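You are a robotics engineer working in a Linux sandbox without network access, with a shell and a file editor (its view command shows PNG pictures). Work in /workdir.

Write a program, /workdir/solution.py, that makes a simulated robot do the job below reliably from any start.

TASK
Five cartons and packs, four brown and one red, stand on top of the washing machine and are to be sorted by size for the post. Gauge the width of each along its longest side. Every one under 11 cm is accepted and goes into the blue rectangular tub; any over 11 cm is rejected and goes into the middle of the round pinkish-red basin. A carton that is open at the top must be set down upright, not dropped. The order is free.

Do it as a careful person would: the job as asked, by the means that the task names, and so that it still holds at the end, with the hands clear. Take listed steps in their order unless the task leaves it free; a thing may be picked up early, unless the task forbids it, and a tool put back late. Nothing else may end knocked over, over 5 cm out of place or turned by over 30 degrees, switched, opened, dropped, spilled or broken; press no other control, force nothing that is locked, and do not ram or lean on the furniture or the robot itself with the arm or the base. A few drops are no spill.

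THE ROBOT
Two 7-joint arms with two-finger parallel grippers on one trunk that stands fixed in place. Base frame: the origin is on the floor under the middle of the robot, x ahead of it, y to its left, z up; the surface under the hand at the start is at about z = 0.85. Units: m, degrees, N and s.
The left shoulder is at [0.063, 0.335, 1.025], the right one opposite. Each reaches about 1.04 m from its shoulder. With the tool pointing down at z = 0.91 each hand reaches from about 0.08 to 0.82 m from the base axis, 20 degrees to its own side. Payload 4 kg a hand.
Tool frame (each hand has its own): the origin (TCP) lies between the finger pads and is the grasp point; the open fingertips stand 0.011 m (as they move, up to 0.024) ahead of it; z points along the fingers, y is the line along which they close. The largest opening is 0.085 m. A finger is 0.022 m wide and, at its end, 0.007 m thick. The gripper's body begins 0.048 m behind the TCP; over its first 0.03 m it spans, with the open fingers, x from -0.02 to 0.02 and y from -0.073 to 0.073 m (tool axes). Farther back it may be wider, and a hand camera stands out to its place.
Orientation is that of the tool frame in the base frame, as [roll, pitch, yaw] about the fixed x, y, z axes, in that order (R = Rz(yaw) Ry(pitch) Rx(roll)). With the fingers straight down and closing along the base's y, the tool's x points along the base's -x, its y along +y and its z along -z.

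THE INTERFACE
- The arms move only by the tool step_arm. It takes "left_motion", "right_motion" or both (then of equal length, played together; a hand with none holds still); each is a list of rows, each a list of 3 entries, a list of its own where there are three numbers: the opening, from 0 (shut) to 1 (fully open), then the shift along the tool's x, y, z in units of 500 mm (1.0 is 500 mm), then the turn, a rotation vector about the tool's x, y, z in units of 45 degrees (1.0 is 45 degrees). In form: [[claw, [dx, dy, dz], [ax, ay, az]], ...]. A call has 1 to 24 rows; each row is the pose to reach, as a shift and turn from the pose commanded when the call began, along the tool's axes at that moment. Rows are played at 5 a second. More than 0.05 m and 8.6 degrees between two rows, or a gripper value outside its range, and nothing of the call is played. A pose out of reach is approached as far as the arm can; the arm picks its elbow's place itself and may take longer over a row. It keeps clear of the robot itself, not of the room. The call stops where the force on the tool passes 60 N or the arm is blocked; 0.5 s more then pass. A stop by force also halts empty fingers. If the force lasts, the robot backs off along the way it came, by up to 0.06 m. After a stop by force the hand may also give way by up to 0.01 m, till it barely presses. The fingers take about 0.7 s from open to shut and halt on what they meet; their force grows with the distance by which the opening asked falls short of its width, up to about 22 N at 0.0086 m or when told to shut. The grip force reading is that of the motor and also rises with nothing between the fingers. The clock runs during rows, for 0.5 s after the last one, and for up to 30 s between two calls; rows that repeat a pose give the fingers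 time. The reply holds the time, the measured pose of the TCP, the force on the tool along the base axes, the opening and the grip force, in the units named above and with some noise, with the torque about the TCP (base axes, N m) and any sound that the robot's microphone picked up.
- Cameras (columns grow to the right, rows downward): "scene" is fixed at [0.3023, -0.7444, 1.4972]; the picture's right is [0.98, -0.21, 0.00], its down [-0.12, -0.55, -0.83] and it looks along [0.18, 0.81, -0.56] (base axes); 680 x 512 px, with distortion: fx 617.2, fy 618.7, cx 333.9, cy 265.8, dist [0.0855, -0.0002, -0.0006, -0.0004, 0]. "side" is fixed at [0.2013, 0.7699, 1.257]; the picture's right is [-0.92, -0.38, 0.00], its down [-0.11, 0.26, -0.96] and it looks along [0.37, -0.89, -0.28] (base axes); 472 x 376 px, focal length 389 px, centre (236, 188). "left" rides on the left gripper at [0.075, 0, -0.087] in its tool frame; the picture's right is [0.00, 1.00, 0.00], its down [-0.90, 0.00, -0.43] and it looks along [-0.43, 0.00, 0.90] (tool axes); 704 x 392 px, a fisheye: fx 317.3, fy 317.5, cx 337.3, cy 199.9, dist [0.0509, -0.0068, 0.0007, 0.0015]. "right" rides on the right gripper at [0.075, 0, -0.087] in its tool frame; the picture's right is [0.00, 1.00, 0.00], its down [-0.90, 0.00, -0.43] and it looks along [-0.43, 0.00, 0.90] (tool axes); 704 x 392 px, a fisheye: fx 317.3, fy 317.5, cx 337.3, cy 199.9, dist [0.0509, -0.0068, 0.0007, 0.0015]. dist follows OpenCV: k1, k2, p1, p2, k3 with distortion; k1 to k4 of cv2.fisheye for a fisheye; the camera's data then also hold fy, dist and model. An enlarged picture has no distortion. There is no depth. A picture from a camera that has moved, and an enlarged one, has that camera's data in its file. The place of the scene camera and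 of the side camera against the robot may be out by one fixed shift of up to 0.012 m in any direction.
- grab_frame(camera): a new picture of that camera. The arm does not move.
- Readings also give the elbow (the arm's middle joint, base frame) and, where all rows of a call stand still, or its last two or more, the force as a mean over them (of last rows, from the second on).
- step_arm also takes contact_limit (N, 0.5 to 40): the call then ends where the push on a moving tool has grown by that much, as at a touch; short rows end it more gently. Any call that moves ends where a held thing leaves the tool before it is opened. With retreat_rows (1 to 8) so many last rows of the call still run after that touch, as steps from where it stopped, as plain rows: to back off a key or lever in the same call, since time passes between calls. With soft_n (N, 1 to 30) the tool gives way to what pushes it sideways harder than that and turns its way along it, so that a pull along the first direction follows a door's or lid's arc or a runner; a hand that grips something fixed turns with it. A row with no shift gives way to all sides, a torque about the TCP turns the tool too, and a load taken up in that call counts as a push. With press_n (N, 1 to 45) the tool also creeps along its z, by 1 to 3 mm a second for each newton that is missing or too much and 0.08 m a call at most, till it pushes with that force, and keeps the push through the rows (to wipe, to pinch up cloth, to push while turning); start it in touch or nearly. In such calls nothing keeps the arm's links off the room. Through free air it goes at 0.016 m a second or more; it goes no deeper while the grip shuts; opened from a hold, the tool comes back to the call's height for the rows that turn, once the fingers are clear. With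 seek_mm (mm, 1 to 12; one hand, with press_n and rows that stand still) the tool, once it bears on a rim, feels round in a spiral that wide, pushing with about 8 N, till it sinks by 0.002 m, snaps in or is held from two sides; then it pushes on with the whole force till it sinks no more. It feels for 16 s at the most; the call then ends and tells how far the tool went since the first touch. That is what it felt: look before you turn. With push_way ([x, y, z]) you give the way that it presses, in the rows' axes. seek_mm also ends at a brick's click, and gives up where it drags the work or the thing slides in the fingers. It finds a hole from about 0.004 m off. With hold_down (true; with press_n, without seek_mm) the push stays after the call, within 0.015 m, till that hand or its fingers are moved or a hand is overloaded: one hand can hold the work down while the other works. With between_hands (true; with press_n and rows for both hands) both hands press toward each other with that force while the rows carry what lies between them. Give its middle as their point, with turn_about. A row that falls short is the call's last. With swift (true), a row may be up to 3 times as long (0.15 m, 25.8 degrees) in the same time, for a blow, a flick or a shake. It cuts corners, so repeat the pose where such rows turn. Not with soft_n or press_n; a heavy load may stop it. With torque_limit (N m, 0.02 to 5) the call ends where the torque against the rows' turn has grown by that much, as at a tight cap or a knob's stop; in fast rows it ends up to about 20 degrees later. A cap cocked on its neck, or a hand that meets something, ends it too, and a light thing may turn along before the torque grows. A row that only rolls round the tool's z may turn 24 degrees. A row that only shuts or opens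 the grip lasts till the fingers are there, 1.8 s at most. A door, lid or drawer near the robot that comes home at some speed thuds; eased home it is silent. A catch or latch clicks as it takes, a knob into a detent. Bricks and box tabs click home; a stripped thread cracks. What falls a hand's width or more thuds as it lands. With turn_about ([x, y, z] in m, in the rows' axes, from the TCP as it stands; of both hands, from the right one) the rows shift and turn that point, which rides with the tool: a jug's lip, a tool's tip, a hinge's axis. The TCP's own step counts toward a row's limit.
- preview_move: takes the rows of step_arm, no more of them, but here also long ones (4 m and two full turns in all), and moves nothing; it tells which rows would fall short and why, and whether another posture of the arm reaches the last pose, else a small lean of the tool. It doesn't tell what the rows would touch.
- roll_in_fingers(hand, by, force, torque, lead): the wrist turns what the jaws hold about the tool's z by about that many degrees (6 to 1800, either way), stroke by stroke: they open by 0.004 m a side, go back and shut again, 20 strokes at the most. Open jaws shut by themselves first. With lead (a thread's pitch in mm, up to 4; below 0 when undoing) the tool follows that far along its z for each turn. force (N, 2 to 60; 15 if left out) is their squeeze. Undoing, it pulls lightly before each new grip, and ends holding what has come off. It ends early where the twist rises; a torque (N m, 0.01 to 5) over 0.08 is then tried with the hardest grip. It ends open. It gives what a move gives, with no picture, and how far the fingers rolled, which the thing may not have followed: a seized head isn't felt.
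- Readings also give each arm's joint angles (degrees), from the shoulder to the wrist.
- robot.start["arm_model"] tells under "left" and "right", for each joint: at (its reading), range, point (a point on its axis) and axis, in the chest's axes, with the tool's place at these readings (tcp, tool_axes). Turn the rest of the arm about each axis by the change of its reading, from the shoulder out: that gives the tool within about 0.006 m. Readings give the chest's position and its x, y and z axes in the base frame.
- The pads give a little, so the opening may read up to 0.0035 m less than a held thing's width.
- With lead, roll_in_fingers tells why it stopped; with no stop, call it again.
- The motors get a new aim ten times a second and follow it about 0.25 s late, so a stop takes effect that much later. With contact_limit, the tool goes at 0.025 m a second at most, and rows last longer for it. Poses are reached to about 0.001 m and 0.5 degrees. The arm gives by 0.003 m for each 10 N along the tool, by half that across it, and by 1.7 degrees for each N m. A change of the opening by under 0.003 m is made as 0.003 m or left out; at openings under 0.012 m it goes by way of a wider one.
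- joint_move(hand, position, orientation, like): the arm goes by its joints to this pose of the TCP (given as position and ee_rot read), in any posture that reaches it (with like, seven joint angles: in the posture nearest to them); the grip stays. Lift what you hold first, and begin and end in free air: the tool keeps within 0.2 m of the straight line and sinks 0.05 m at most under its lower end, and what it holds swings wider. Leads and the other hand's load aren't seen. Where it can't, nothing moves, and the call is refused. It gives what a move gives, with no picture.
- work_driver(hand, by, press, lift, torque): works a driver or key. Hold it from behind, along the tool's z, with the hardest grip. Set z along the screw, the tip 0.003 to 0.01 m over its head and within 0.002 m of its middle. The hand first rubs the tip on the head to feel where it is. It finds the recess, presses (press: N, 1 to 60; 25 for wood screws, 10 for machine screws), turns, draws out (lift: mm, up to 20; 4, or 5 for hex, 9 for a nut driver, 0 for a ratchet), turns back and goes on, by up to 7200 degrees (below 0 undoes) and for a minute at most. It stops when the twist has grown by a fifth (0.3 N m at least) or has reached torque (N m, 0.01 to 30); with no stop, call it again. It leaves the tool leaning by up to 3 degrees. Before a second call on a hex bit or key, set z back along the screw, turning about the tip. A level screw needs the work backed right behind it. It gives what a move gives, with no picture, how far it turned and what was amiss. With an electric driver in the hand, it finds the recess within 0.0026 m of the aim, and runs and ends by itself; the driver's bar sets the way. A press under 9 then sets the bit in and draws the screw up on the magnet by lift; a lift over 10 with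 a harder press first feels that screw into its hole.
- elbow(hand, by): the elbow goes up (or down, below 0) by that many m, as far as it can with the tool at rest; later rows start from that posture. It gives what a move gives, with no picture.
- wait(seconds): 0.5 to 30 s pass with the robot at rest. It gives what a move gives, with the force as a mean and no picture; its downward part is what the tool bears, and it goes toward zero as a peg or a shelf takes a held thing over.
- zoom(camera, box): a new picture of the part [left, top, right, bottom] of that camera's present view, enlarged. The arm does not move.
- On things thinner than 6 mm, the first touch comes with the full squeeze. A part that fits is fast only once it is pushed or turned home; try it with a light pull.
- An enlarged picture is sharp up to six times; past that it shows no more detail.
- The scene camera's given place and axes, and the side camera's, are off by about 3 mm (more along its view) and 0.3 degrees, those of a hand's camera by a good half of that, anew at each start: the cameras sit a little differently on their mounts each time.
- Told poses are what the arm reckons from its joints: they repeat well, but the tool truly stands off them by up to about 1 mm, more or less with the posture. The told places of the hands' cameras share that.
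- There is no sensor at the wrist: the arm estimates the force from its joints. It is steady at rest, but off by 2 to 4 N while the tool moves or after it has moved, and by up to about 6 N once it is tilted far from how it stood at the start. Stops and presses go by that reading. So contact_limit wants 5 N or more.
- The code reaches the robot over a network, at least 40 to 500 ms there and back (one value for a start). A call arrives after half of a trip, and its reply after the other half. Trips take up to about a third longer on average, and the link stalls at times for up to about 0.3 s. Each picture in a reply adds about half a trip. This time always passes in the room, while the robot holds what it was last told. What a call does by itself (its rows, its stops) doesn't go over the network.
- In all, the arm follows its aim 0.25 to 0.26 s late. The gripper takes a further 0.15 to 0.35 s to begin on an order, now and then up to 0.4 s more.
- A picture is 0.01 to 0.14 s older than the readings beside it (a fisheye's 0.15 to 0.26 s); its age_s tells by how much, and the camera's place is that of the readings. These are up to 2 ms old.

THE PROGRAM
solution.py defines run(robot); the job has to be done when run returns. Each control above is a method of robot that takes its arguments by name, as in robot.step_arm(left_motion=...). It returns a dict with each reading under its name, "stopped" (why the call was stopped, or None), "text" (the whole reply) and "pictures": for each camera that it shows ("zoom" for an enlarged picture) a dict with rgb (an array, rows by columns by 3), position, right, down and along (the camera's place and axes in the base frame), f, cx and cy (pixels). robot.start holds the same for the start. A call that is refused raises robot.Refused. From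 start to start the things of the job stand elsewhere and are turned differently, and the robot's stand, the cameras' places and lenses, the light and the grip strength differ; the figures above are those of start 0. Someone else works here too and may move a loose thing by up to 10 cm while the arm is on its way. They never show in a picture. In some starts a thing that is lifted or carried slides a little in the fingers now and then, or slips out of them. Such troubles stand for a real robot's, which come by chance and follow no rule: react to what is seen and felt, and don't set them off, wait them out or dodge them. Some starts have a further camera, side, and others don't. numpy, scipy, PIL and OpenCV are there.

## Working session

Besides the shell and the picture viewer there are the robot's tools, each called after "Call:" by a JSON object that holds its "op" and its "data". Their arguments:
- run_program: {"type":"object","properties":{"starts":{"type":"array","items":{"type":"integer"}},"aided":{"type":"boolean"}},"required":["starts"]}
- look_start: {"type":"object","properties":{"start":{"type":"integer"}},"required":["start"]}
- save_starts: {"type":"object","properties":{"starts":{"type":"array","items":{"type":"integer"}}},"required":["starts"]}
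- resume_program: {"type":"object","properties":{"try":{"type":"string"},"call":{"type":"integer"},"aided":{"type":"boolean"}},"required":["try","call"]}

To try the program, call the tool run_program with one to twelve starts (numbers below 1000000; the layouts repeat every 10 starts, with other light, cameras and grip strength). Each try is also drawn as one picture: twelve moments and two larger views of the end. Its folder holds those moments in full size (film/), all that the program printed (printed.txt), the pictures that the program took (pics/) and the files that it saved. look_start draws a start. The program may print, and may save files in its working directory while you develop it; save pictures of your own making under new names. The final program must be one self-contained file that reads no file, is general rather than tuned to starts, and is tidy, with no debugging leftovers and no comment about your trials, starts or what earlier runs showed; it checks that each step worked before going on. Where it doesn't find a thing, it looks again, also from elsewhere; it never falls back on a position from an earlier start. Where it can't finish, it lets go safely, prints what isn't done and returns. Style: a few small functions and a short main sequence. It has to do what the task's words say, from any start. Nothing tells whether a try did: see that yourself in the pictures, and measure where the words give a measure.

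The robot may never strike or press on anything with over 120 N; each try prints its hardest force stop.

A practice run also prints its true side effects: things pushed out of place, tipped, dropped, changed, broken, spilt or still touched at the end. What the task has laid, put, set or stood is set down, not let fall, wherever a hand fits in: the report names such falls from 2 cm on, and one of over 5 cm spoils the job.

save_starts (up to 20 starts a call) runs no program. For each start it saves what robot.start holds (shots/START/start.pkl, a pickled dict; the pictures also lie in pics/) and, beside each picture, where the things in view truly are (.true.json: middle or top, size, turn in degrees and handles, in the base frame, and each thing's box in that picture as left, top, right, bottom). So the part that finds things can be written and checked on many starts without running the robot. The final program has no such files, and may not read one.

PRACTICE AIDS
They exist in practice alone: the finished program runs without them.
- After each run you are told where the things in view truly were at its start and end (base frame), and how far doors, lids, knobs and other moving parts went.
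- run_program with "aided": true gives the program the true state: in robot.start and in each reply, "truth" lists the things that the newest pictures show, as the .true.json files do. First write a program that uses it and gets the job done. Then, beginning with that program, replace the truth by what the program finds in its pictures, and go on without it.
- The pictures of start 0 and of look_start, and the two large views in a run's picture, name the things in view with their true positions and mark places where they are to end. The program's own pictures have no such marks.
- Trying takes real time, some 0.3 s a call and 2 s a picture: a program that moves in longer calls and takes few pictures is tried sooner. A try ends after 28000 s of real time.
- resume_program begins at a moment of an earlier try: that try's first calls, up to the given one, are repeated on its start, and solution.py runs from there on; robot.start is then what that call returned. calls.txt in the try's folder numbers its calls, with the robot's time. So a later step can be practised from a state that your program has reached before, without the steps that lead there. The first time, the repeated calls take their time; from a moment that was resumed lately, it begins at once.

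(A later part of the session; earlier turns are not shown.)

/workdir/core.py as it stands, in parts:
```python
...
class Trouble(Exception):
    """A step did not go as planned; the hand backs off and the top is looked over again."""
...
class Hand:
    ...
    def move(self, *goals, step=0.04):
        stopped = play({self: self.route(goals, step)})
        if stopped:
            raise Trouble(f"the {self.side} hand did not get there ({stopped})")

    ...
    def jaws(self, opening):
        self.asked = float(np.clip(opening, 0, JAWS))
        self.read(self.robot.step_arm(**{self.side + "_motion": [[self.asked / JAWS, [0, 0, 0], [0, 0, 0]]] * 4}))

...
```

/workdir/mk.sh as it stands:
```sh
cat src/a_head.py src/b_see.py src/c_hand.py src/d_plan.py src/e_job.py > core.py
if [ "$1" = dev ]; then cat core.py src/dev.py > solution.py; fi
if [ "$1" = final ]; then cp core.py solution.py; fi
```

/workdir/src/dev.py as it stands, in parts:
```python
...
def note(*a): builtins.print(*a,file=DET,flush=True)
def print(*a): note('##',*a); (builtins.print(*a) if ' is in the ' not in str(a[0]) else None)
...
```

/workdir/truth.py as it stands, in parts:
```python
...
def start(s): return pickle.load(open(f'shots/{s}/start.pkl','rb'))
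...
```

```bash
cd /workdir && grep -n " J \[" runs/016_start42/details.txt | awk -F'J \\[' '{split($2,a,","); if (a[3]>80 || a[3]<-80) print $0}' | cut -c1-210 | head -20; head -14 runs/016_start42/details.txt | cut -c1-200
```

```text
1:        4.8 survey/run l 21 [0.3929, 0.184, 1.17] ask 0.0850 open 0.0851 sq 0.0 F [-0.8, 0.3, 0.8] J [159, -14, 122, 74, 12, 102, -1] 
2:        9.6 survey/run l 21 [0.4007, 0.1203, 1.1596] ask 0.0850 open 0.0851 sq 0.0 F [-0.4, 0.5, -0.6] J [158, -10, 123, 80, 4, 88, -150] 
3:       12.3 survey/run l 8 [0.4706, 0.34, 1.1503] ask 0.0850 open 0.0851 sq 0.1 F [1.0, -0.9, 0.2] J [130, -13, 132, 78, -2, 88, -112] 
13:       18.3 retire/transfer l 7 [0.2995, 0.4792, 1.1494] ask 0.0850 open 0.0851 sq 0.0 F [-1.1, 0.3, -1.9] J [108, 7, 150, 93, -4, 93, -73] 
34:       59.8 survey/run l 11 [0.3997, 0.1189, 1.16] ask 0.0850 open 0.0851 sq 0.1 F [-0.6, 0.6, -2.0] J [89, 18, 86, 80, -25, 94, -122] 
        4.8 survey/run l 21 [0.3929, 0.184, 1.17] ask 0.0850 open 0.0851 sq 0.0 F [-0.8, 0.3, 0.8] J [159, -14, 122, 74, 12, 102, -1] 
        9.6 survey/run l 21 [0.4007, 0.1203, 1.1596] ask 0.0850 open 0.0851 sq 0.0 F [-0.4, 0.5, -0.6] J [158, -10, 123, 80, 4, 88, -150] 
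       12.3 survey/run l 8 [0.4706, 0.34, 1.1503] ask 0.0850 open 0.0851 sq 0.1 F [1.0, -0.9, 0.2] J [130, -13, 132, 78, -2, 88, -112] 
survey 3 top [ 0.357 -0.286] missing [0, 0]
     tub xy [ 0.483 -0.21 ] yaw 171 size [200. 140.  55.] base 0.850 | plastic tub err [ 1. -1.] 0.2 
     basin xy [0.805 0.121] yaw 122 size [240. 240.  99.] base 0.850 | plastic basin err [0. 1.] 31.7 
     red xy [ 0.516 -0.044] yaw -7 size [134.  65.  83.] base 0.850 | tea box err [-1.  3.] 0.1 
     brown xy [0.51  0.201] yaw 109 size [69. 51. 18.] base 0.850 | bean seed box err [-3.  1.] -0.0 
     brown xy [0.625 0.28 ] yaw 114 size [70. 50. 17.] base 0.850 | pea seed box err [-3.  1.] -0.2 
     brown xy [0.637 0.139] yaw 76 size [67. 52. 16.] base 0.850 | carrot seed box err [-2. -0.] -0.9 
     brown xy [0.536 0.054] yaw 236 size [70. 45. 64.] base 0.850 | poppy seed parcel err [-2. -0.] 1.1 
PLAN brown xy [0.536 0.054] yaw 236 size [70. 45. 64.] base 0.850 | poppy seed parcel err [-2. -0.] 1.1 right 270 -30 0.014 room 0.007 cpu 0.6
       18.3 retire/transfer l 7 [0.2995, 0.4792, 1.1494] ask 0.0850 open 0.0851 sq 0.0 F [-1.1, 0.3, -1.9] J [108, 7, 150, 93, -4, 93, -73] 
       22.1 reach_for/transfer r 15 [0.5378, 0.0544, 0.9917] ask 0.0843 open 0.0851 sq 0.1 F [0.3, -0.7, 1.2] J [68, 44, 32, 64, 8, 71, -82] 
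```

```bash
cd /workdir && cat > src/inject.py <<'E'

# ---- development only: let a carton fall in mid-carry, to practise the recovery
_carry=carry; COUNT=[0]
def carry(scene,grip,spot):
    hand=grip.hand; rng=np.random.default_rng(int(abs(hand.robot.start['left_position'][0])*1e4))
    when=rng.choice(5,2,replace=False); frac=rng.choice([0,.5,.8,1,1],2); n=COUNT[0]; COUNT[0]+=1
    if n not in when: return _carry(scene,grip,spot)
    f=frac[list(when).index(n)]; move=hand.move; calls=[]
    def fake(goal,step):
        calls.append(1)
        if len(calls)==1: return move(goal,step=step)
        move(hand.pose+f*(goal-hand.pose),step=step); asked=hand.asked
        note('## INJECT',spot.kind,spot.size,f); hand.jaws(hand.opening+.008); hand.jaws(asked)
        raise Trouble('injected fall')
    hand.move=fake
    try: _carry(scene,grip,spot)
    finally: del hand.move
E
echo 'if [ "$1" = inject ]; then cat core.py src/dev.py src/inject.py > solution.py; fi' >> mk.sh; sh mk.sh inject; python -c "import solution"; rm -f details.txt
```

```text
(no output)
```

Call:
{"op": "run_program", "data": {"starts": [50,51,52,53,54,55], "aided": true}}

```text
start 50: the program ran to its end; ended at 413 s after 191 calls; force stops 0; side effects: none; picture: runs/017_start50/film.png
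truly, at the start (base frame, m): tea box middle [0.476, -0.089, 0.889], turned 156.0 degrees; plastic basin middle [0.806, 0.021, 0.899], turned -85.0 degrees; bean seed box middle [0.492, 0.082, 0.86], turned -166.0 degrees; plastic tub middle [0.49, -0.23, 0.877], turned 0.0 degrees; pea seed box middle [0.563, 0.227, 0.86], turned 1.0 degrees; carrot seed box middle [0.614, 0.053, 0.86], turned -90.0 degrees; poppy seed parcel middle [0.395, 0.079, 0.884], turned 73.0 degrees; paper cup middle [0.69, -0.235, 0.898], turned -10.0 degrees; washing machine program dial middle [0.351, -0.023, 0.776], turned to -0.0 degrees (shut 0.0, open 315.0); washing machine soap drawer middle [0.442, 0.158, 0.77], slid to 0.0 (shut 0.0, open 0.2); bottle cap middle [0.72, -0.388, 1.064], turned -20.0 degrees; metal trivet middle [0.725, -0.215, 0.854], turned 4.0 degrees; small water bottle middle [0.72, -0.388, 0.964], turned -20.0 degrees
truly, at the end (base frame, m): tea box middle [0.81, 0.02, 0.905], turned -155.0 degrees; plastic basin middle [0.809, 0.02, 0.899], turned -85.0 degrees; bean seed box middle [0.502, -0.231, 0.864], turned -180.0 degrees; plastic tub middle [0.491, -0.23, 0.877], turned 0.0 degrees; pea seed box middle [0.446, -0.233, 0.864], turned 0.0 degrees; carrot seed box middle [0.473, -0.233, 0.884], turned 0.0 degrees; poppy seed parcel middle [0.553, -0.231, 0.888], turned -90.0 degrees; bottle cap middle [0.72, -0.388, 1.064], turned -20.0 degrees; small water bottle middle [0.72, -0.388, 0.964], turned -20.0 degrees; paper cup middle [0.69, -0.235, 0.898], turned -10.0 degrees; metal trivet middle [0.725, -0.215, 0.854], turned 4.0 degrees; washing machine soap drawer middle [0.442, 0.158, 0.77], slid to 0.0 (shut 0.0, open 0.2)
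truly, parts that move: washing machine program dial turns from 0 (shut) to 315 (open) degrees: -0 at the start, -0 to -0 on the way, -0 at the end; washing machine soap drawer slides from 0 (shut) to 200 (open) mm: 0 at the start, 0 to 0 on the way, 0 at the end; washing machine start button slides from 0 (shut) to 2 (open) mm: -0 at the start, -0 to -0 on the way, -0 at the end; washing machine power button slides from 0 (shut) to 2 (open) mm: -0 at the start, -0 to -0 on the way, -0 at the end
injected fall
injected fall

start 51: the program ran to its end; ended at 1257 s after 532 calls; force stops 0; side effects: tea box broken; picture: runs/017_start51/film.png
truly, at the start (base frame, m): tea box middle [0.53, -0.045, 0.889], turned 167.0 degrees; plastic basin middle [0.849, 0.177, 0.899], turned -6.0 degrees; bean seed box middle [0.454, 0.218, 0.86], turned 42.0 degrees; plastic tub middle [0.551, -0.218, 0.877], turned -5.0 degrees; pea seed box middle [0.613, 0.196, 0.86], turned -170.0 degrees; carrot seed box middle [0.652, 0.069, 0.86], turned -134.0 degrees; poppy seed parcel middle [0.512, 0.096, 0.884], turned 9.0 degrees; washing machine program dial middle [0.401, -0.023, 0.776], turned to -0.0 degrees (shut 0.0, open 315.0); washing machine soap drawer middle [0.492, 0.158, 0.77], slid to 0.0 (shut 0.0, open 0.2)
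truly, at the end (base frame, m): tea box middle [0.52, -0.039, 0.889], turned 169.0 degrees; plastic basin middle [0.849, 0.177, 0.899], turned -6.0 degrees; bean seed box middle [0.454, 0.218, 0.86], turned 42.0 degrees; plastic tub middle [0.551, -0.218, 0.877], turned -5.0 degrees; pea seed box middle [0.613, 0.196, 0.86], turned -170.0 degrees; carrot seed box middle [0.652, 0.069, 0.86], turned -134.0 degrees; poppy seed parcel middle [0.613, -0.223, 0.888], turned 85.0 degrees; washing machine soap drawer middle [0.492, 0.158, 0.77], slid to 0.0 (shut 0.0, open 0.2); washing machine program dial middle [0.401, -0.023, 0.776], turned to -0.0 degrees (shut 0.0, open 315.0)
truly, parts that move: washing machine program dial turns from 0 (shut) to 315 (open) degrees: -0 at the start, -0 to -0 on the way, -0 at the end; washing machine soap drawer slides from 0 (shut) to 200 (open) mm: 0 at the start, 0 to 0 on the way, 0 at the end; washing machine start button slides from 0 (shut) to 2 (open) mm: -0 at the start, -0 to -0 on the way, -0 at the end
injected fall
injected fall
not done: 1 red of 1 not sorted
not done: 3 brown of 4 not sorted

start 52: the program ran to its end; ended at 262 s after 130 calls; force stops 0; side effects: none; picture: runs/017_start52/film.png
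truly, at the start (base frame, m): tea box middle [0.517, -0.047, 0.889], turned -7.0 degrees; plastic basin middle [0.805, 0.12, 0.899], turned 0.0 degrees; bean seed box middle [0.513, 0.2, 0.86], turned -161.0 degrees; plastic tub middle [0.482, -0.209, 0.877], turned 171.0 degrees; pea seed box middle [0.628, 0.279, 0.86], turned 24.0 degrees; carrot seed box middle [0.639, 0.139, 0.86], turned -13.0 degrees; poppy seed parcel middle [0.538, 0.054, 0.884], turned -125.0 degrees; washing machine program dial middle [0.351, 0.027, 0.776], turned to -0.0 degrees (shut 0.0, open 315.0); paper cup middle [0.69, -0.185, 0.898], turned -10.0 degrees; washing machine start button middle [0.359, -0.233, 0.76], slid to -0.0 (shut 0.0, open 0.002)
truly, at the end (base frame, m): tea box middle [0.808, 0.119, 0.905], turned -16.0 degrees; plastic basin middle [0.808, 0.119, 0.899], turned 0.0 degrees; bean seed box middle [0.486, -0.213, 0.864], turned 171.0 degrees; plastic tub middle [0.482, -0.209, 0.877], turned 171.0 degrees; pea seed box middle [0.476, -0.104, 0.86], turned 2.0 degrees; carrot seed box middle [0.432, -0.204, 0.864], turned -12.0 degrees; poppy seed parcel middle [0.543, -0.22, 0.888], turned -98.0 degrees; paper cup middle [0.69, -0.185, 0.898], turned -10.0 degrees; bottle cap middle [0.72, -0.338, 1.064], turned -20.0 degrees; metal trivet middle [0.725, -0.165, 0.854], turned 4.0 degrees; small water bottle middle [0.72, -0.338, 0.964], turned -20.0 degrees; washing machine soap drawer middle [0.442, 0.208, 0.77], slid to 0.0 (shut 0.0, open 0.2); washing machine start button middle [0.359, -0.233, 0.76], slid to -0.0 (shut 0.0, open 0.002); washing machine program dial middle [0.351, 0.027, 0.776], turned to -0.0 degrees (shut 0.0, open 315.0); drinking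 glass middle [0.875, -0.23, 0.9], turned 0.0 degrees
truly, parts that move: washing machine program dial turns from 0 (shut) to 315 (open) degrees: -0 at the start, -0 to -0 on the way, -0 at the end; washing machine start button slides from 0 (shut) to 2 (open) mm: -0 at the start, -0 to -0 on the way, -0 at the end; washing machine soap drawer slides from 0 (shut) to 200 (open) mm: 0 at the start, 0 to 0 on the way, 0 at the end
injected fall
injected fall
not done: 2 brown of 4 not sorted

start 53: the program ran to its end; ended at 878 s after 346 calls; force stops 0; side effects: tea box tipped; tea box was dropped, not set down; picture: runs/017_start53/film.png
truly, at the start (base frame, m): tea box middle [0.51, -0.114, 0.889], turned -56.0 degrees; plastic basin middle [0.827, -0.046, 0.899], turned 90.0 degrees; bean seed box middle [0.442, 0.181, 0.86], turned 48.0 degrees; plastic tub middle [0.448, -0.301, 0.877], turned 16.0 degrees; pea seed box middle [0.609, 0.164, 0.86], turned -79.0 degrees; carrot seed box middle [0.612, 0.04, 0.86], turned -107.0 degrees; poppy seed parcel middle [0.617, -0.047, 0.884], turned -90.0 degrees; bottle cap middle [0.72, -0.438, 1.064], turned -20.0 degrees; paper cup middle [0.69, -0.285, 0.898], turned -10.0 degrees; washing machine program dial middle [0.351, -0.073, 0.776], turned to -0.0 degrees (shut 0.0, open 315.0); washing machine soap drawer middle [0.442, 0.108, 0.77], slid to 0.0 (shut 0.0, open 0.2); small water bottle middle [0.72, -0.438, 0.964], turned -20.0 degrees
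truly, at the end (base frame, m): tea box middle [0.723, -0.077, 0.883], turned -80.0 degrees; plastic basin middle [0.866, -0.036, 0.899], turned 82.0 degrees; bean seed box middle [0.419, -0.31, 0.884], turned 16.0 degrees; plastic tub middle [0.448, -0.302, 0.877], turned 16.0 degrees; pea seed box middle [0.391, -0.319, 0.864], turned 16.0 degrees; carrot seed box middle [0.443, -0.304, 0.864], turned -164.0 degrees; poppy seed parcel middle [0.5, -0.309, 0.888], turned -76.0 degrees; paper cup middle [0.69, -0.285, 0.898], turned -10.0 degrees; washing machine soap drawer middle [0.442, 0.108, 0.77], slid to 0.0 (shut 0.0, open 0.2); metal trivet middle [0.725, -0.265, 0.854], turned 4.0 degrees; washing machine program dial middle [0.351, -0.073, 0.776], turned to -0.0 degrees (shut 0.0, open 315.0); bottle cap middle [0.72, -0.438, 1.064], turned -20.0 degrees; small water bottle middle [0.72, -0.438, 0.964], turned -20.0 degrees; drinking glass middle [0.875, -0.33, 0.9], turned 0.0 degrees
truly, parts that move: washing machine program dial turns from 0 (shut) to 315 (open) degrees: -0 at the start, -0 to -0 on the way, -0 at the end; washing machine soap drawer slides from 0 (shut) to 200 (open) mm: 0 at the start, 0 to 0 on the way, 0 at the end
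the right hand did not get there (out of reach)
the right hand did not get there (out of reach)
the right hand did not get there (out of reach)
injected fall
the right hand did not get there (out of reach)
the right hand did not get there (out of reach)
the right hand did not get there (out of reach)
the right hand did not get there (out of reach)
the right hand did not get there (out of reach)
the right hand did not get there (out of reach)
the right hand did not get there (out of reach)
the right hand did not get there (out of reach)
injected fall
not done: 1 red of 1 not sorted

start 54: the program ran to its end; ended at 500 s after 220 calls; force stops 0; side effects: none; picture: runs/017_start54/film.png
truly, at the start (base frame, m): tea box middle [0.554, -0.07, 0.889], turned -178.0 degrees; plastic basin middle [0.805, 0.07, 0.899], turned 0.0 degrees; bean seed box middle [0.536, 0.226, 0.86], turned 172.0 degrees; plastic tub middle [0.498, -0.223, 0.877], turned 9.0 degrees; pea seed box middle [0.631, 0.189, 0.86], turned 24.0 degrees; carrot seed box middle [0.611, 0.052, 0.86], turned 69.0 degrees; poppy seed parcel middle [0.475, 0.053, 0.884], turned 95.0 degrees; washing machine soap drawer middle [0.442, 0.158, 0.77], slid to 0.0 (shut 0.0, open 0.2); washing machine program dial middle [0.351, -0.023, 0.776], turned to -0.0 degrees (shut 0.0, open 315.0)
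truly, at the end (base frame, m): tea box middle [0.82, 0.06, 0.905], turned 162.0 degrees; plastic basin middle [0.82, 0.059, 0.899], turned 1.0 degrees; bean seed box middle [0.501, -0.225, 0.864], turned -172.0 degrees; plastic tub middle [0.498, -0.223, 0.877], turned 9.0 degrees; pea seed box middle [0.502, -0.225, 0.884], turned 9.0 degrees; carrot seed box middle [0.445, -0.233, 0.864], turned 9.0 degrees; poppy seed parcel middle [0.555, -0.215, 0.888], turned 99.0 degrees; bottle cap middle [0.72, -0.388, 1.064], turned -20.0 degrees; small water bottle middle [0.72, -0.388, 0.964], turned -20.0 degrees; paper cup middle [0.69, -0.235, 0.898], turned -10.0 degrees; metal trivet middle [0.725, -0.215, 0.854], turned 4.0 degrees; washing machine soap drawer middle [0.442, 0.158, 0.77], slid to 0.0 (shut 0.0, open 0.2)
truly, parts that move: washing machine soap drawer slides from 0 (shut) to 200 (open) mm: 0 at the start, 0 to 0 on the way, 0 at the end; washing machine program dial turns from 0 (shut) to 315 (open) degrees: -0 at the start, -0 to -0 on the way, -0 at the end
the brown carton is not where it was expected
injected fall
injected fall

start 55: the program ran to its end; ended at 343 s after 164 calls; force stops 0; side effects: tea box was dropped, not set down; picture: runs/017_start55/film.png
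truly, at the start (base frame, m): tea box middle [0.602, -0.097, 0.889], turned 95.0 degrees; plastic basin middle [0.803, -0.008, 0.899], turned -84.0 degrees; bean seed box middle [0.416, 0.101, 0.86], turned 82.0 degrees; plastic tub middle [0.471, -0.309, 0.877], turned 176.0 degrees; pea seed box middle [0.517, 0.194, 0.86], turned -87.0 degrees; carrot seed box middle [0.591, 0.056, 0.86], turned -171.0 degrees; poppy seed parcel middle [0.475, -0.031, 0.884], turned -141.0 degrees; washing machine soap drawer middle [0.442, 0.108, 0.77], slid to 0.0 (shut 0.0, open 0.2); paper cup middle [0.69, -0.285, 0.898], turned -10.0 degrees; bottle cap middle [0.72, -0.438, 1.064], turned -20.0 degrees; washing machine program dial middle [0.351, -0.073, 0.776], turned to -0.0 degrees (shut 0.0, open 315.0); small water bottle middle [0.72, -0.438, 0.964], turned -20.0 degrees; metal trivet middle [0.725, -0.265, 0.854], turned 4.0 degrees
truly, at the end (base frame, m): tea box middle [0.805, -0.006, 0.905], turned 19.0 degrees; plastic basin middle [0.804, -0.007, 0.899], turned -85.0 degrees; bean seed box middle [0.478, -0.309, 0.864], turned 177.0 degrees; plastic tub middle [0.471, -0.309, 0.877], turned 176.0 degrees; pea seed box middle [0.414, -0.305, 0.864], turned 176.0 degrees; carrot seed box middle [0.469, -0.308, 0.884], turned -4.0 degrees; poppy seed parcel middle [0.531, -0.313, 0.888], turned -93.0 degrees; paper cup middle [0.69, -0.285, 0.898], turned -10.0 degrees; washing machine soap drawer middle [0.442, 0.108, 0.77], slid to 0.0 (shut 0.0, open 0.2); metal trivet middle [0.725, -0.265, 0.854], turned 4.0 degrees; washing machine program dial middle [0.351, -0.073, 0.776], turned to -0.0 degrees (shut 0.0, open 315.0); bottle cap middle [0.72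, -0.438, 1.064], turned -20.0 degrees; small water bottle middle [0.72, -0.438, 0.964], turned -20.0 degrees; drinking glass middle [0.875, -0.33, 0.9], turned 0.0 degrees
truly, parts that move: washing machine soap drawer slides from 0 (shut) to 200 (open) mm: 0 at the start, 0 to 0 on the way, 0 at the end; washing machine program dial turns from 0 (shut) to 315 (open) degrees: -0 at the start, -0 to -0 on the way, -0 at the end; washing machine start button slides from 0 (shut) to 2 (open) mm: -0 at the start, -0 to -0 on the way, -0 at the end
the brown carton is not where it was expected
injected fall
injected fall
not done: 1 brown of 4 not sorted
```

```bash
cd /workdir && grep -v "^     *[0-9]*\.[0-9] " runs/017_start51/details.txt | grep -E "PLAN|##|truth|survey" | cut -c1-190 | head -50
```

```text
survey 3 top [ 0.398 -0.333] missing [0, 0]
PLAN brown xy [0.512 0.093] yaw 9 size [68. 44. 66.] base 0.850 | poppy seed parcel err [ 0. -3.] -0.3 right 90 0 0.022 room 0.039 cpu 0.2
   truth deliver poppy seed parcel [0.512, 0.096, 0.884] 9.0 -> [0.612, -0.224, 0.986] 85.0 tilt 0 [0.952, 1.02]
   truth deliver poppy seed parcel [0.612, -0.224, 0.986] 85.0 -> [0.613, -0.223, 0.888] 85.0 tilt 0 [0.854, 0.922]
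## a brown carton of 7.3 cm is in the tub
survey 12 top [ 0.398 -0.333] missing [0, 0]
PLAN red xy [ 0.53 -0.05] yaw 167 size [134.  63.  82.] base 0.850 | tea box err [ 0. -5.] 0.1 left 0 -30 0.022 room 0.030 cpu 0.1
## INJECT red [0.1373 0.0654 0.0821] 0.0
## injected fall
   truth survey tea box [0.53, -0.045, 0.889] 167.0 -> [0.529, -0.05, 0.889] 167.0 tilt 0 [0.85, 0.928]
survey 19 top [ 0.398 -0.333] missing [0, 0]
PLAN red xy [ 0.53  -0.055] yaw 167 size [134.  62.  82.] base 0.850 | tea box err [ 1. -5.] -0.3 left 0 0 0.022 room 0.031 cpu 0.1
## INJECT red [0.1345 0.0654 0.0821] 0.0
## injected fall
   truth survey tea box [0.529, -0.05, 0.889] 167.0 -> [0.525, -0.061, 0.889] 169.0 tilt 0 [0.85, 0.928]
survey 26 top [ 0.398 -0.333] missing [0, 0]
PLAN red xy [ 0.525 -0.066] yaw -11 size [134.  62.  82.] base 0.850 | tea box err [ 0. -5.] 0.0 left 0 0 0.022 room 0.023 cpu 0.1
   truth deliver tea box [0.525, -0.061, 0.889] 169.0 -> [0.521, -0.039, 0.889] 169.0 tilt 0 [0.85, 0.928]
survey 34 top [ 0.398 -0.333] missing [0, 0]
PLAN red xy [ 0.522 -0.044] yaw 169 size [133.  62.  82.] base 0.850 | tea box err [ 1. -5.] -0.2 left 180 0 0.022 room 0.033 cpu 0.1
survey 42 top [ 0.398 -0.333] missing [0, 0]
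PLAN red xy [ 0.521 -0.044] yaw 169 size [134.  62.  82.] base 0.850 | tea box err [ 1. -4.] -0.1 left 180 0 0.022 room 0.033 cpu 0.1
survey 50 top [ 0.398 -0.333] missing [0, 0]
PLAN red xy [ 0.521 -0.045] yaw 169 size [134.  62.  82.] base 0.850 | tea box err [ 1. -5.] 0.2 left 180 0 0.022 room 0.033 cpu 0.1
survey 58 top [ 0.398 -0.333] missing [0, 0]
PLAN red xy [ 0.52  -0.044] yaw -11 size [134.  62.  82.] base 0.850 | tea box err [ 0. -5.] 0.4 left 0 0 0.022 room 0.034 cpu 0.1
survey 66 top [ 0.398 -0.333] missing [0, 0]
PLAN red xy [ 0.521 -0.044] yaw 169 size [134.  62.  82.] base 0.850 | tea box err [ 0. -5.] 0.2 left 180 0 0.022 room 0.034 cpu 0.1
survey 74 top [ 0.398 -0.333] missing [0, 0]
PLAN red xy [ 0.522 -0.044] yaw 169 size [134.  62.  82.] base 0.850 | tea box err [ 1. -5.] 0.2 left 180 0 0.022 room 0.033 cpu 0.1
survey 82 top [ 0.398 -0.333] missing [0, 0]
PLAN red xy [ 0.521 -0.044] yaw -10 size [134.  62.  82.] base 0.850 | tea box err [ 1. -5.] -0.3 left 0 0 0.022 room 0.034 cpu 0.1
   truth deliver tea box [0.52, -0.039, 0.889] 170.0 -> [0.522, -0.04, 0.889] 170.0 tilt 0 [0.85, 0.928]
survey 90 top [ 0.398 -0.333] missing [0, 0]
PLAN red xy [ 0.523 -0.045] yaw 169 size [133.  62.  82.] base 0.850 | tea box err [ 1. -5.] -0.8 left 180 0 0.022 room 0.033 cpu 0.1
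   truth deliver tea box [0.522, -0.04, 0.889] 170.0 -> [0.52, -0.039, 0.889] 170.0 tilt 0 [0.85, 0.928]
survey 98 top [ 0.398 -0.333] missing [0, 0]
PLAN red xy [ 0.521 -0.044] yaw 169 size [134.  62.  81.] base 0.850 | tea box err [ 1. -5.] -0.7 left 180 0 0.022 room 0.034 cpu 0.1
survey 106 top [ 0.398 -0.333] missing [0, 0]
PLAN red xy [ 0.522 -0.045] yaw -11 size [134.  61.  82.] base 0.850 | tea box err [ 1. -6.] -0.0 left 0 0 0.022 room 0.034 cpu 0.1
survey 114 top [ 0.398 -0.333] missing [0, 0]
PLAN red xy [ 0.522 -0.044] yaw -11 size [135.  62.  82.] base 0.850 | tea box err [ 1. -5.] -0.1 left 0 0 0.022 room 0.034 cpu 0.1
survey 122 top [ 0.398 -0.333] missing [0, 0]
PLAN red xy [ 0.522 -0.045] yaw 169 size [134.  62.  81.] base 0.850 | tea box err [ 2. -5.] -0.8 left 180 0 0.022 room 0.033 cpu 0.1
   truth deliver tea box [0.52, -0.04, 0.889] 170.0 -> [0.522, -0.04, 0.889] 169.0 tilt 0 [0.85, 0.928]
survey 130 top [ 0.398 -0.333] missing [0, 0]
PLAN red xy [ 0.523 -0.045] yaw 169 size [133.  62.  82.] base 0.850 | tea box err [ 1. -5.] 0.2 left 180 0 0.022 room 0.033 cpu 0.1
   truth deliver tea box [0.522, -0.04, 0.889] 169.0 -> [0.52, -0.039, 0.889] 169.0 tilt 0 [0.85, 0.928]
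survey 138 top [ 0.398 -0.333] missing [0, 0]
PLAN red xy [ 0.521 -0.044] yaw -11 size [134.  61.  82.] base 0.850 | tea box err [ 1. -5.] 0.3 left 0 0 0.022 room 0.034 cpu 0.1
```

```bash
cd /workdir && head -60 runs/017_start53/details.txt | cut -c1-200
```

```text
        4.8 survey/run l 21 [0.3681, 0.1444, 1.1747] ask 0.0850 open 0.0852 sq 0.1 F [2.1, 0.5, -0.4] J [37, 10, 8, 72, -1, 102, 3] 
        9.6 survey/run l 21 [0.4002, 0.1196, 1.1602] ask 0.0850 open 0.0852 sq 0.1 F [0.1, 0.5, -0.7] J [47, 7, 22, 79, -8, 88, -140] 
       12.4 survey/run l 8 [0.4688, 0.341, 1.1502] ask 0.0850 open 0.0852 sq 0.1 F [-1.1, 0.5, -2.9] J [22, 11, 41, 78, -19, 92, -97] 
survey 3 top [ 0.355 -0.38 ] missing [0, 0]
     tub xy [ 0.447 -0.302] yaw 17 size [200. 140.  55.] base 0.850 | plastic tub err [-1. -1.] 0.5 
     basin xy [ 0.828 -0.047] yaw 114 size [240. 240.  99.] base 0.850 | plastic basin err [ 1. -1.] 24.1 
     red xy [ 0.511 -0.112] yaw 124 size [138.  62.  83.] base 0.850 | tea box err [1. 2.] -0.2 
     brown xy [0.606 0.163] yaw 10 size [69. 48. 20.] base 0.850 | pea seed box err [-3. -1.] -0.5 
     brown xy [0.441 0.181] yaw -42 size [69. 52. 18.] base 0.850 | bean seed box err [-1.  0.] 0.1 
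     brown xy [0.614 0.037] yaw -18 size [72. 50. 19.] base 0.850 | carrot seed box err [ 2. -3.] -0.8 
     brown xy [ 0.616 -0.049] yaw 89 size [65. 50. 65.] base 0.850 | poppy seed parcel err [-1. -2.] -0.9 
PLAN brown xy [ 0.616 -0.049] yaw 89 size [65. 50. 65.] base 0.850 | poppy seed parcel err [-1. -2.] -0.9 right 90 0 0.022 room 0.011 cpu 0.2
       18.0 retire/transfer l 7 [0.3001, 0.4808, 1.1498] ask 0.0850 open 0.0852 sq 0.0 F [-0.5, -0.1, -2.5] J [18, -8, 43, 93, 5, 93, -89] 
       22.1 reach_for/transfer r 19 [0.5923, -0.1003, 1.0171] ask 0.0850 open 0.0852 sq 0.0 F [-1.6, -1.8, 1.8] J [175, -58, 96, 55, 59, 103, -73]  right hand out of reach, approached as far as the ar
## the right hand did not get there (out of reach)
       25.8 retire/withdraw r 15 [0.3993, -0.119, 1.1606] ask 0.0850 open 0.0852 sq 0.1 F [-1.0, -1.7, 0.1] J [146, -18, 97, 80, 16, 90, -162] 
       28.8 survey/run l 11 [0.401, 0.1189, 1.1588] ask 0.0850 open 0.0852 sq 0.0 F [2.2, 1.1, -1.7] J [36, 7, 9, 79, -6, 88, -142] 
       31.5 survey/run l 8 [0.4699, 0.3414, 1.1504] ask 0.0850 open 0.0852 sq 0.0 F [1.8, 0.0, 0.2] J [13, 11, 29, 78, -17, 91, -99] 
survey 7 top [ 0.355 -0.38 ] missing [0, 0]
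     tub xy [ 0.448 -0.302] yaw 196 size [200. 140.  55.] base 0.850 | plastic tub err [-0. -1.] 0.2 
     basin xy [ 0.829 -0.046] yaw 115 size [240. 240.  99.] base 0.850 | plastic basin err [ 2. -0.] 24.6 
     red xy [ 0.512 -0.112] yaw -56 size [138.  63.  84.] base 0.850 | tea box err [2. 2.] 0.1 
     brown xy [0.607 0.163] yaw 11 size [68. 49. 19.] base 0.850 | pea seed box err [-2. -1.] -0.4 
     brown xy [0.441 0.182] yaw -42 size [69. 55. 18.] base 0.850 | bean seed box err [-1.  1.] 0.4 
     brown xy [ 0.616 -0.043] yaw 89 size [77. 52. 65.] base 0.850 | poppy seed parcel err [-1.  4.] -1.4 
     brown xy [0.611 0.039] yaw 163 size [64. 49. 21.] base 0.850 | carrot seed box err [-1. -1.] 0.3 
PLAN red xy [ 0.512 -0.112] yaw -56 size [138.  63.  84.] base 0.850 | tea box err [2. 2.] 0.1 right 180 -30 0.022 room 0.026 cpu 0.1
       37.0 retire/transfer l 7 [0.2993, 0.4791, 1.1485] ask 0.0850 open 0.0852 sq 0.0 F [0.1, -0.2, -2.4] J [6, -7, 34, 93, 3, 92, -88] 
       40.1 reach_for/transfer r 12 [0.5059, -0.1486, 1.0272] ask 0.0847 open 0.0852 sq 0.1 F [0.0, -2.2, 0.5] J [175, -52, 93, 82, 67, 111, -140]  right hand out of reach, approached as far as the ar
## the right hand did not get there (out of reach)
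       42.6 retire/withdraw r 10 [0.3997, -0.1197, 1.1609] ask 0.0850 open 0.0852 sq 0.0 F [0.0, -2.3, 0.3] J [146, -19, 96, 80, 16, 90, -162] 
       45.6 survey/run l 11 [0.4002, 0.1197, 1.1599] ask 0.0850 open 0.0852 sq 0.1 F [0.5, 0.0, -1.2] J [28, 7, 0, 78, -5, 88, -143] 
       48.4 survey/run l 8 [0.4714, 0.3409, 1.1496] ask 0.0850 open 0.0852 sq 0.0 F [0.3, 0.5, -0.3] J [5, 10, 19, 77, -15, 91, -101] 
       55.3 survey/run l 17 [0.4798, 0.2386, 1.0805] ask 0.0850 open 0.0852 sq 0.0 F [-1.2, 1.6, -0.3] J [11, 16, -1, 81, 0, 83, -22] 
survey 13 top [ 0.355 -0.38 ] missing [0, 0]
     tub xy [ 0.448 -0.302] yaw 196 size [200. 140.  55.] base 0.850 | plastic tub err [-0. -1.] -0.0 
     basin xy [ 0.829 -0.046] yaw 67 size [240. 240.  99.] base 0.850 | plastic basin err [2. 0.] -22.7 
     red xy [ 0.513 -0.112] yaw 124 size [138.  62.  82.] base 0.850 | tea box err [3. 2.] -0.3 
     brown xy [0.609 0.164] yaw 10 size [72. 49. 19.] base 0.850 | pea seed box err [0. 0.] -1.3 
     brown xy [0.615 0.036] yaw 156 size [75. 57. 14.] base 0.850 | carrot seed box err [ 3. -4.] -6.6 
     brown xy [0.442 0.183] yaw 138 size [69. 52. 20.] base 0.850 | bean seed box err [-0.  2.] 0.4 
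     brown xy [ 0.616 -0.049] yaw 90 size [65. 51. 64.] base 0.850 | poppy seed parcel err [-1. -2.] 0.0 
PLAN brown xy [ 0.616 -0.049] yaw 90 size [65. 51. 64.] base 0.850 | poppy seed parcel err [-1. -2.] 0.0 right 270 0 0.022 room 0.015 cpu 0.2
       63.7 retire/transfer l 17 [0.2988, 0.4797, 1.1507] ask 0.0850 open 0.0852 sq 0.0 F [0.8, 0.8, -0.7] J [-9, -5, 21, 92, 2, 93, -86] 
       67.1 reach_for/transfer r 14 [0.5483, -0.1435, 1.0258] ask 0.0850 open 0.0852 sq 0.2 F [-0.8, -1.9, 1.2] J [165, -57, 87, 71, 59, 103, 24] 
       69.2 reach_for/transfer r 14 [0.5881, -0.0906, 1.0092] ask 0.0850 open 0.0852 sq 0.1 F [-0.7, -2.3, 2.2] J [175, -61, 91, 59, 64, 104, 82]  right hand out of reach, approached as far as the arm
## the right hand did not get there (out of reach)
       73.5 retire/withdraw r 18 [0.4942, -0.1064, 1.0848] ask 0.0850 open 0.0852 sq 0.0 F [0.9, -0.4, -0.7] J [173, -40, 111, 64, 34, 100, -39] 
       77.7 retire/withdraw r 18 [0.3997, -0.1198, 1.1598] ask 0.0850 open 0.0852 sq 0.1 F [0.7, -1.5, 0.7] J [158, -9, 122, 80, 5, 88, -150] 
       80.7 survey/run l 11 [0.3998, 0.1188, 1.1587] ask 0.0850 open 0.0852 sq 0.0 F [0.5, -0.3, 0.0] J [18, 8, -13, 78, -2, 88, -145] 
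       83.2 survey/run l 8 [0.4698, 0.341, 1.1498] ask 0.0850 open 0.0852 sq 0.0 F [0.7, -0.9, -0.5] J [-8, 10, 3, 78, -12, 89, -104] 
survey 17 top [ 0.355 -0.38 ] missing [0, 0]
     tub xy [ 0.447 -0.302] yaw 196 size [200. 140.  55.] base 0.850 | plastic tub err [-1. -1.] 0.1 
     basin xy [ 0.828 -0.046] yaw 115 size [240. 240.  99.] base 0.850 | plastic basin err [ 1. -0.] 24.7 
     red xy [ 0.512 -0.112] yaw 124 size [139.  62.  83.] base 0.850 | tea box err [2. 2.] 0.1 
     brown xy [0.607 0.163] yaw 190 size [69. 49. 19.] base 0.850 | pea seed box err [-2. -1.] -0.5 
     brown xy [0.441 0.181] yaw 138 size [69. 53. 18.] base 0.850 | bean seed box err [-1.  0.] 0.4 
     brown xy [0.621 0.03 ] yaw 155 size [92. 56. 18.] base 0.850 | carrot seed box err [  9. -10.] -7.5 
     brown xy [ 0.616 -0.049] yaw 89 size [65. 50. 66.] base 0.850 | poppy seed parcel err [-1. -2.] -1.2 
PLAN red xy [ 0.512 -0.112] yaw 124 size [139.  62.  83.] base 0.850 | tea box err [2. 2.] 0.1 right 180 -30 0.022 room 0.017 cpu 0.1
```

```bash
cd /workdir && grep -E "jaws/(take|clench)|INJECT|PLAN" runs/017_start51/details.txt | sed -E 's/\[[^]]*\] ask/ask/; s/ F \[.*//' | cut -c1-110 | awk '/PLAN/{printf "\n%s %s %s %s: ",$2,$(NF-7),$(NF-6),$(NF-5); next} /INJECT/{printf " INJECT"; next} {printf " (%s %s %s)",$(NF-4),$(NF-2),$NF}'; echo; ls runs/017_start51; python - <<'E'
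import glob,re
for d in sorted(glob.glob('runs/01[2-7]*/details.txt')):
    kind=None; m={'red':0,'brown':0}
    for l in open(d):
        if l.startswith('PLAN'): kind=l.split()[1]
        r=re.search(r' sq ([\d.]+)',l)
        if r and kind: m[kind]=max(m[kind],float(r[1]))
    print(d[5:16],m,end=' | ')
E
```

```text
brown parcel err [:  (0.0652 0.0725 27.8)
red [ 0. -5.]:  (0.0638 0.0655 4.2) (0.0606 0.0644 17.3) INJECT
red [ 1. -5.]:  (0.0633 0.0647 5.0) (0.0601 0.0644 14.0) INJECT
red [ 0. -5.]:  (0.0634 0.0647 4.9) (0.0602 0.064 14.9)
red [ 1. -5.]:  (0.0634 0.0647 5.0) (0.0602 0.0644 14.5)
red [ 1. -4.]:  (0.0635 0.0647 5.6) (0.0603 0.0644 14.5)
red [ 1. -5.]:  (0.0632 0.0651 5.8) (0.0600 0.0644 14.5)
red [ 0. -5.]:  (0.0636 0.0651 4.4) (0.0604 0.0644 13.9)
red [ 0. -5.]:  (0.0637 0.0651 3.6) (0.0605 0.0644 14.1)
red [ 1. -5.]:  (0.0636 0.0651 4.2) (0.0604 0.0644 13.9)
red [ 1. -5.]:  (0.0635 0.0651 3.5) (0.0603 0.0644 13.7)
red [ 1. -5.]:  (0.0636 0.0651 3.7) (0.0604 0.0644 14.0)
red [ 1. -5.]:  (0.0636 0.0651 4.6) (0.0604 0.0644 14.1)
red [ 1. -6.]:  (0.0635 0.0651 3.8) (0.0603 0.064 14.0)
red [ 1. -5.]:  (0.0636 0.0651 4.5) (0.0604 0.064 14.1)
red [ 2. -5.]:  (0.0637 0.0651 4.2) (0.0605 0.0644 13.2)
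red [ 1. -5.]:  (0.0636 0.0651 3.5) (0.0604 0.064 13.8)
red [ 1. -5.]:  (0.0635 0.0651 3.6) (0.0603 0.0644 14.0)
red [ 1. -6.]:  (0.0633 0.0647 5.7) (0.0601 0.064 14.5)
red [ 2. -5.]:  (0.0636 0.0632 0.0) (0.0604 0.0612 2.5) (0.0572 0.0605 13.3)
calls.txt
details.txt
film
film.png
log.pkl
pics
printed.txt
solution.py
012_start22 {'red': 14.2, 'brown': 32.8} | 012_start25 {'red': 16.0, 'brown': 22.5} | 012_start26 {'red': 9.0, 'brown': 20.9} | 012_start27 {'red': 18.9, 'brown': 32.4} | 012_start38 {'red': 17.4, 'brown': 32.2} | 012_start39 {'red': 14.4, 'brown': 23.3} | 013_start39 {'red': 0, 'brown': 0} | 015_start39 {'red': 0, 'brown': 0} | 016_start39 {'red': 11.2, 'brown': 23.3} | 016_start40 {'red': 12.8, 'brown': 18.4} | 016_start41 {'red': 15.4, 'brown': 17.5} | 016_start42 {'red': 14.1, 'brown': 20.9} | 016_start43 {'red': 9.3, 'brown': 20.1} | 016_start44 {'red': 13.9, 'brown': 19.2} | 016_start45 {'red': 10.7, 'brown': 20.6} | 016_start46 {'red': 13.1, 'brown': 23.0} | 016_start47 {'red': 9.4, 'brown': 38.7} | 016_start48 {'red': 12.9, 'brown': 22.4} | 016_start49 {'red': 8.5, 'brown': 19.6} | 017_start50 {'red': 13.2, 'brown': 28.6} | 017_start51 {'red': 17.3, 'brown': 28.5} | 017_start52 {'red': 19.4, 'brown': 22.3} | 017_start53 {'red': 10.2, 'brown': 21.2} | 017_start54 {'red': 8.1, 'brown': 31.3} | 017_start55 {'red': 14.3, 'brown': 29.5} | 
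```

Call:
{"op": "save_starts", "data": {"starts": [42,53]}}

```text
shots/42: start.pkl, pics/000_scene.true.json, pics/000_right.true.json, pics/000_left.true.json, pics/000_side.true.json
shots/53: start.pkl, pics/000_scene.true.json, pics/000_right.true.json, pics/000_left.true.json, pics/000_side.true.json
```

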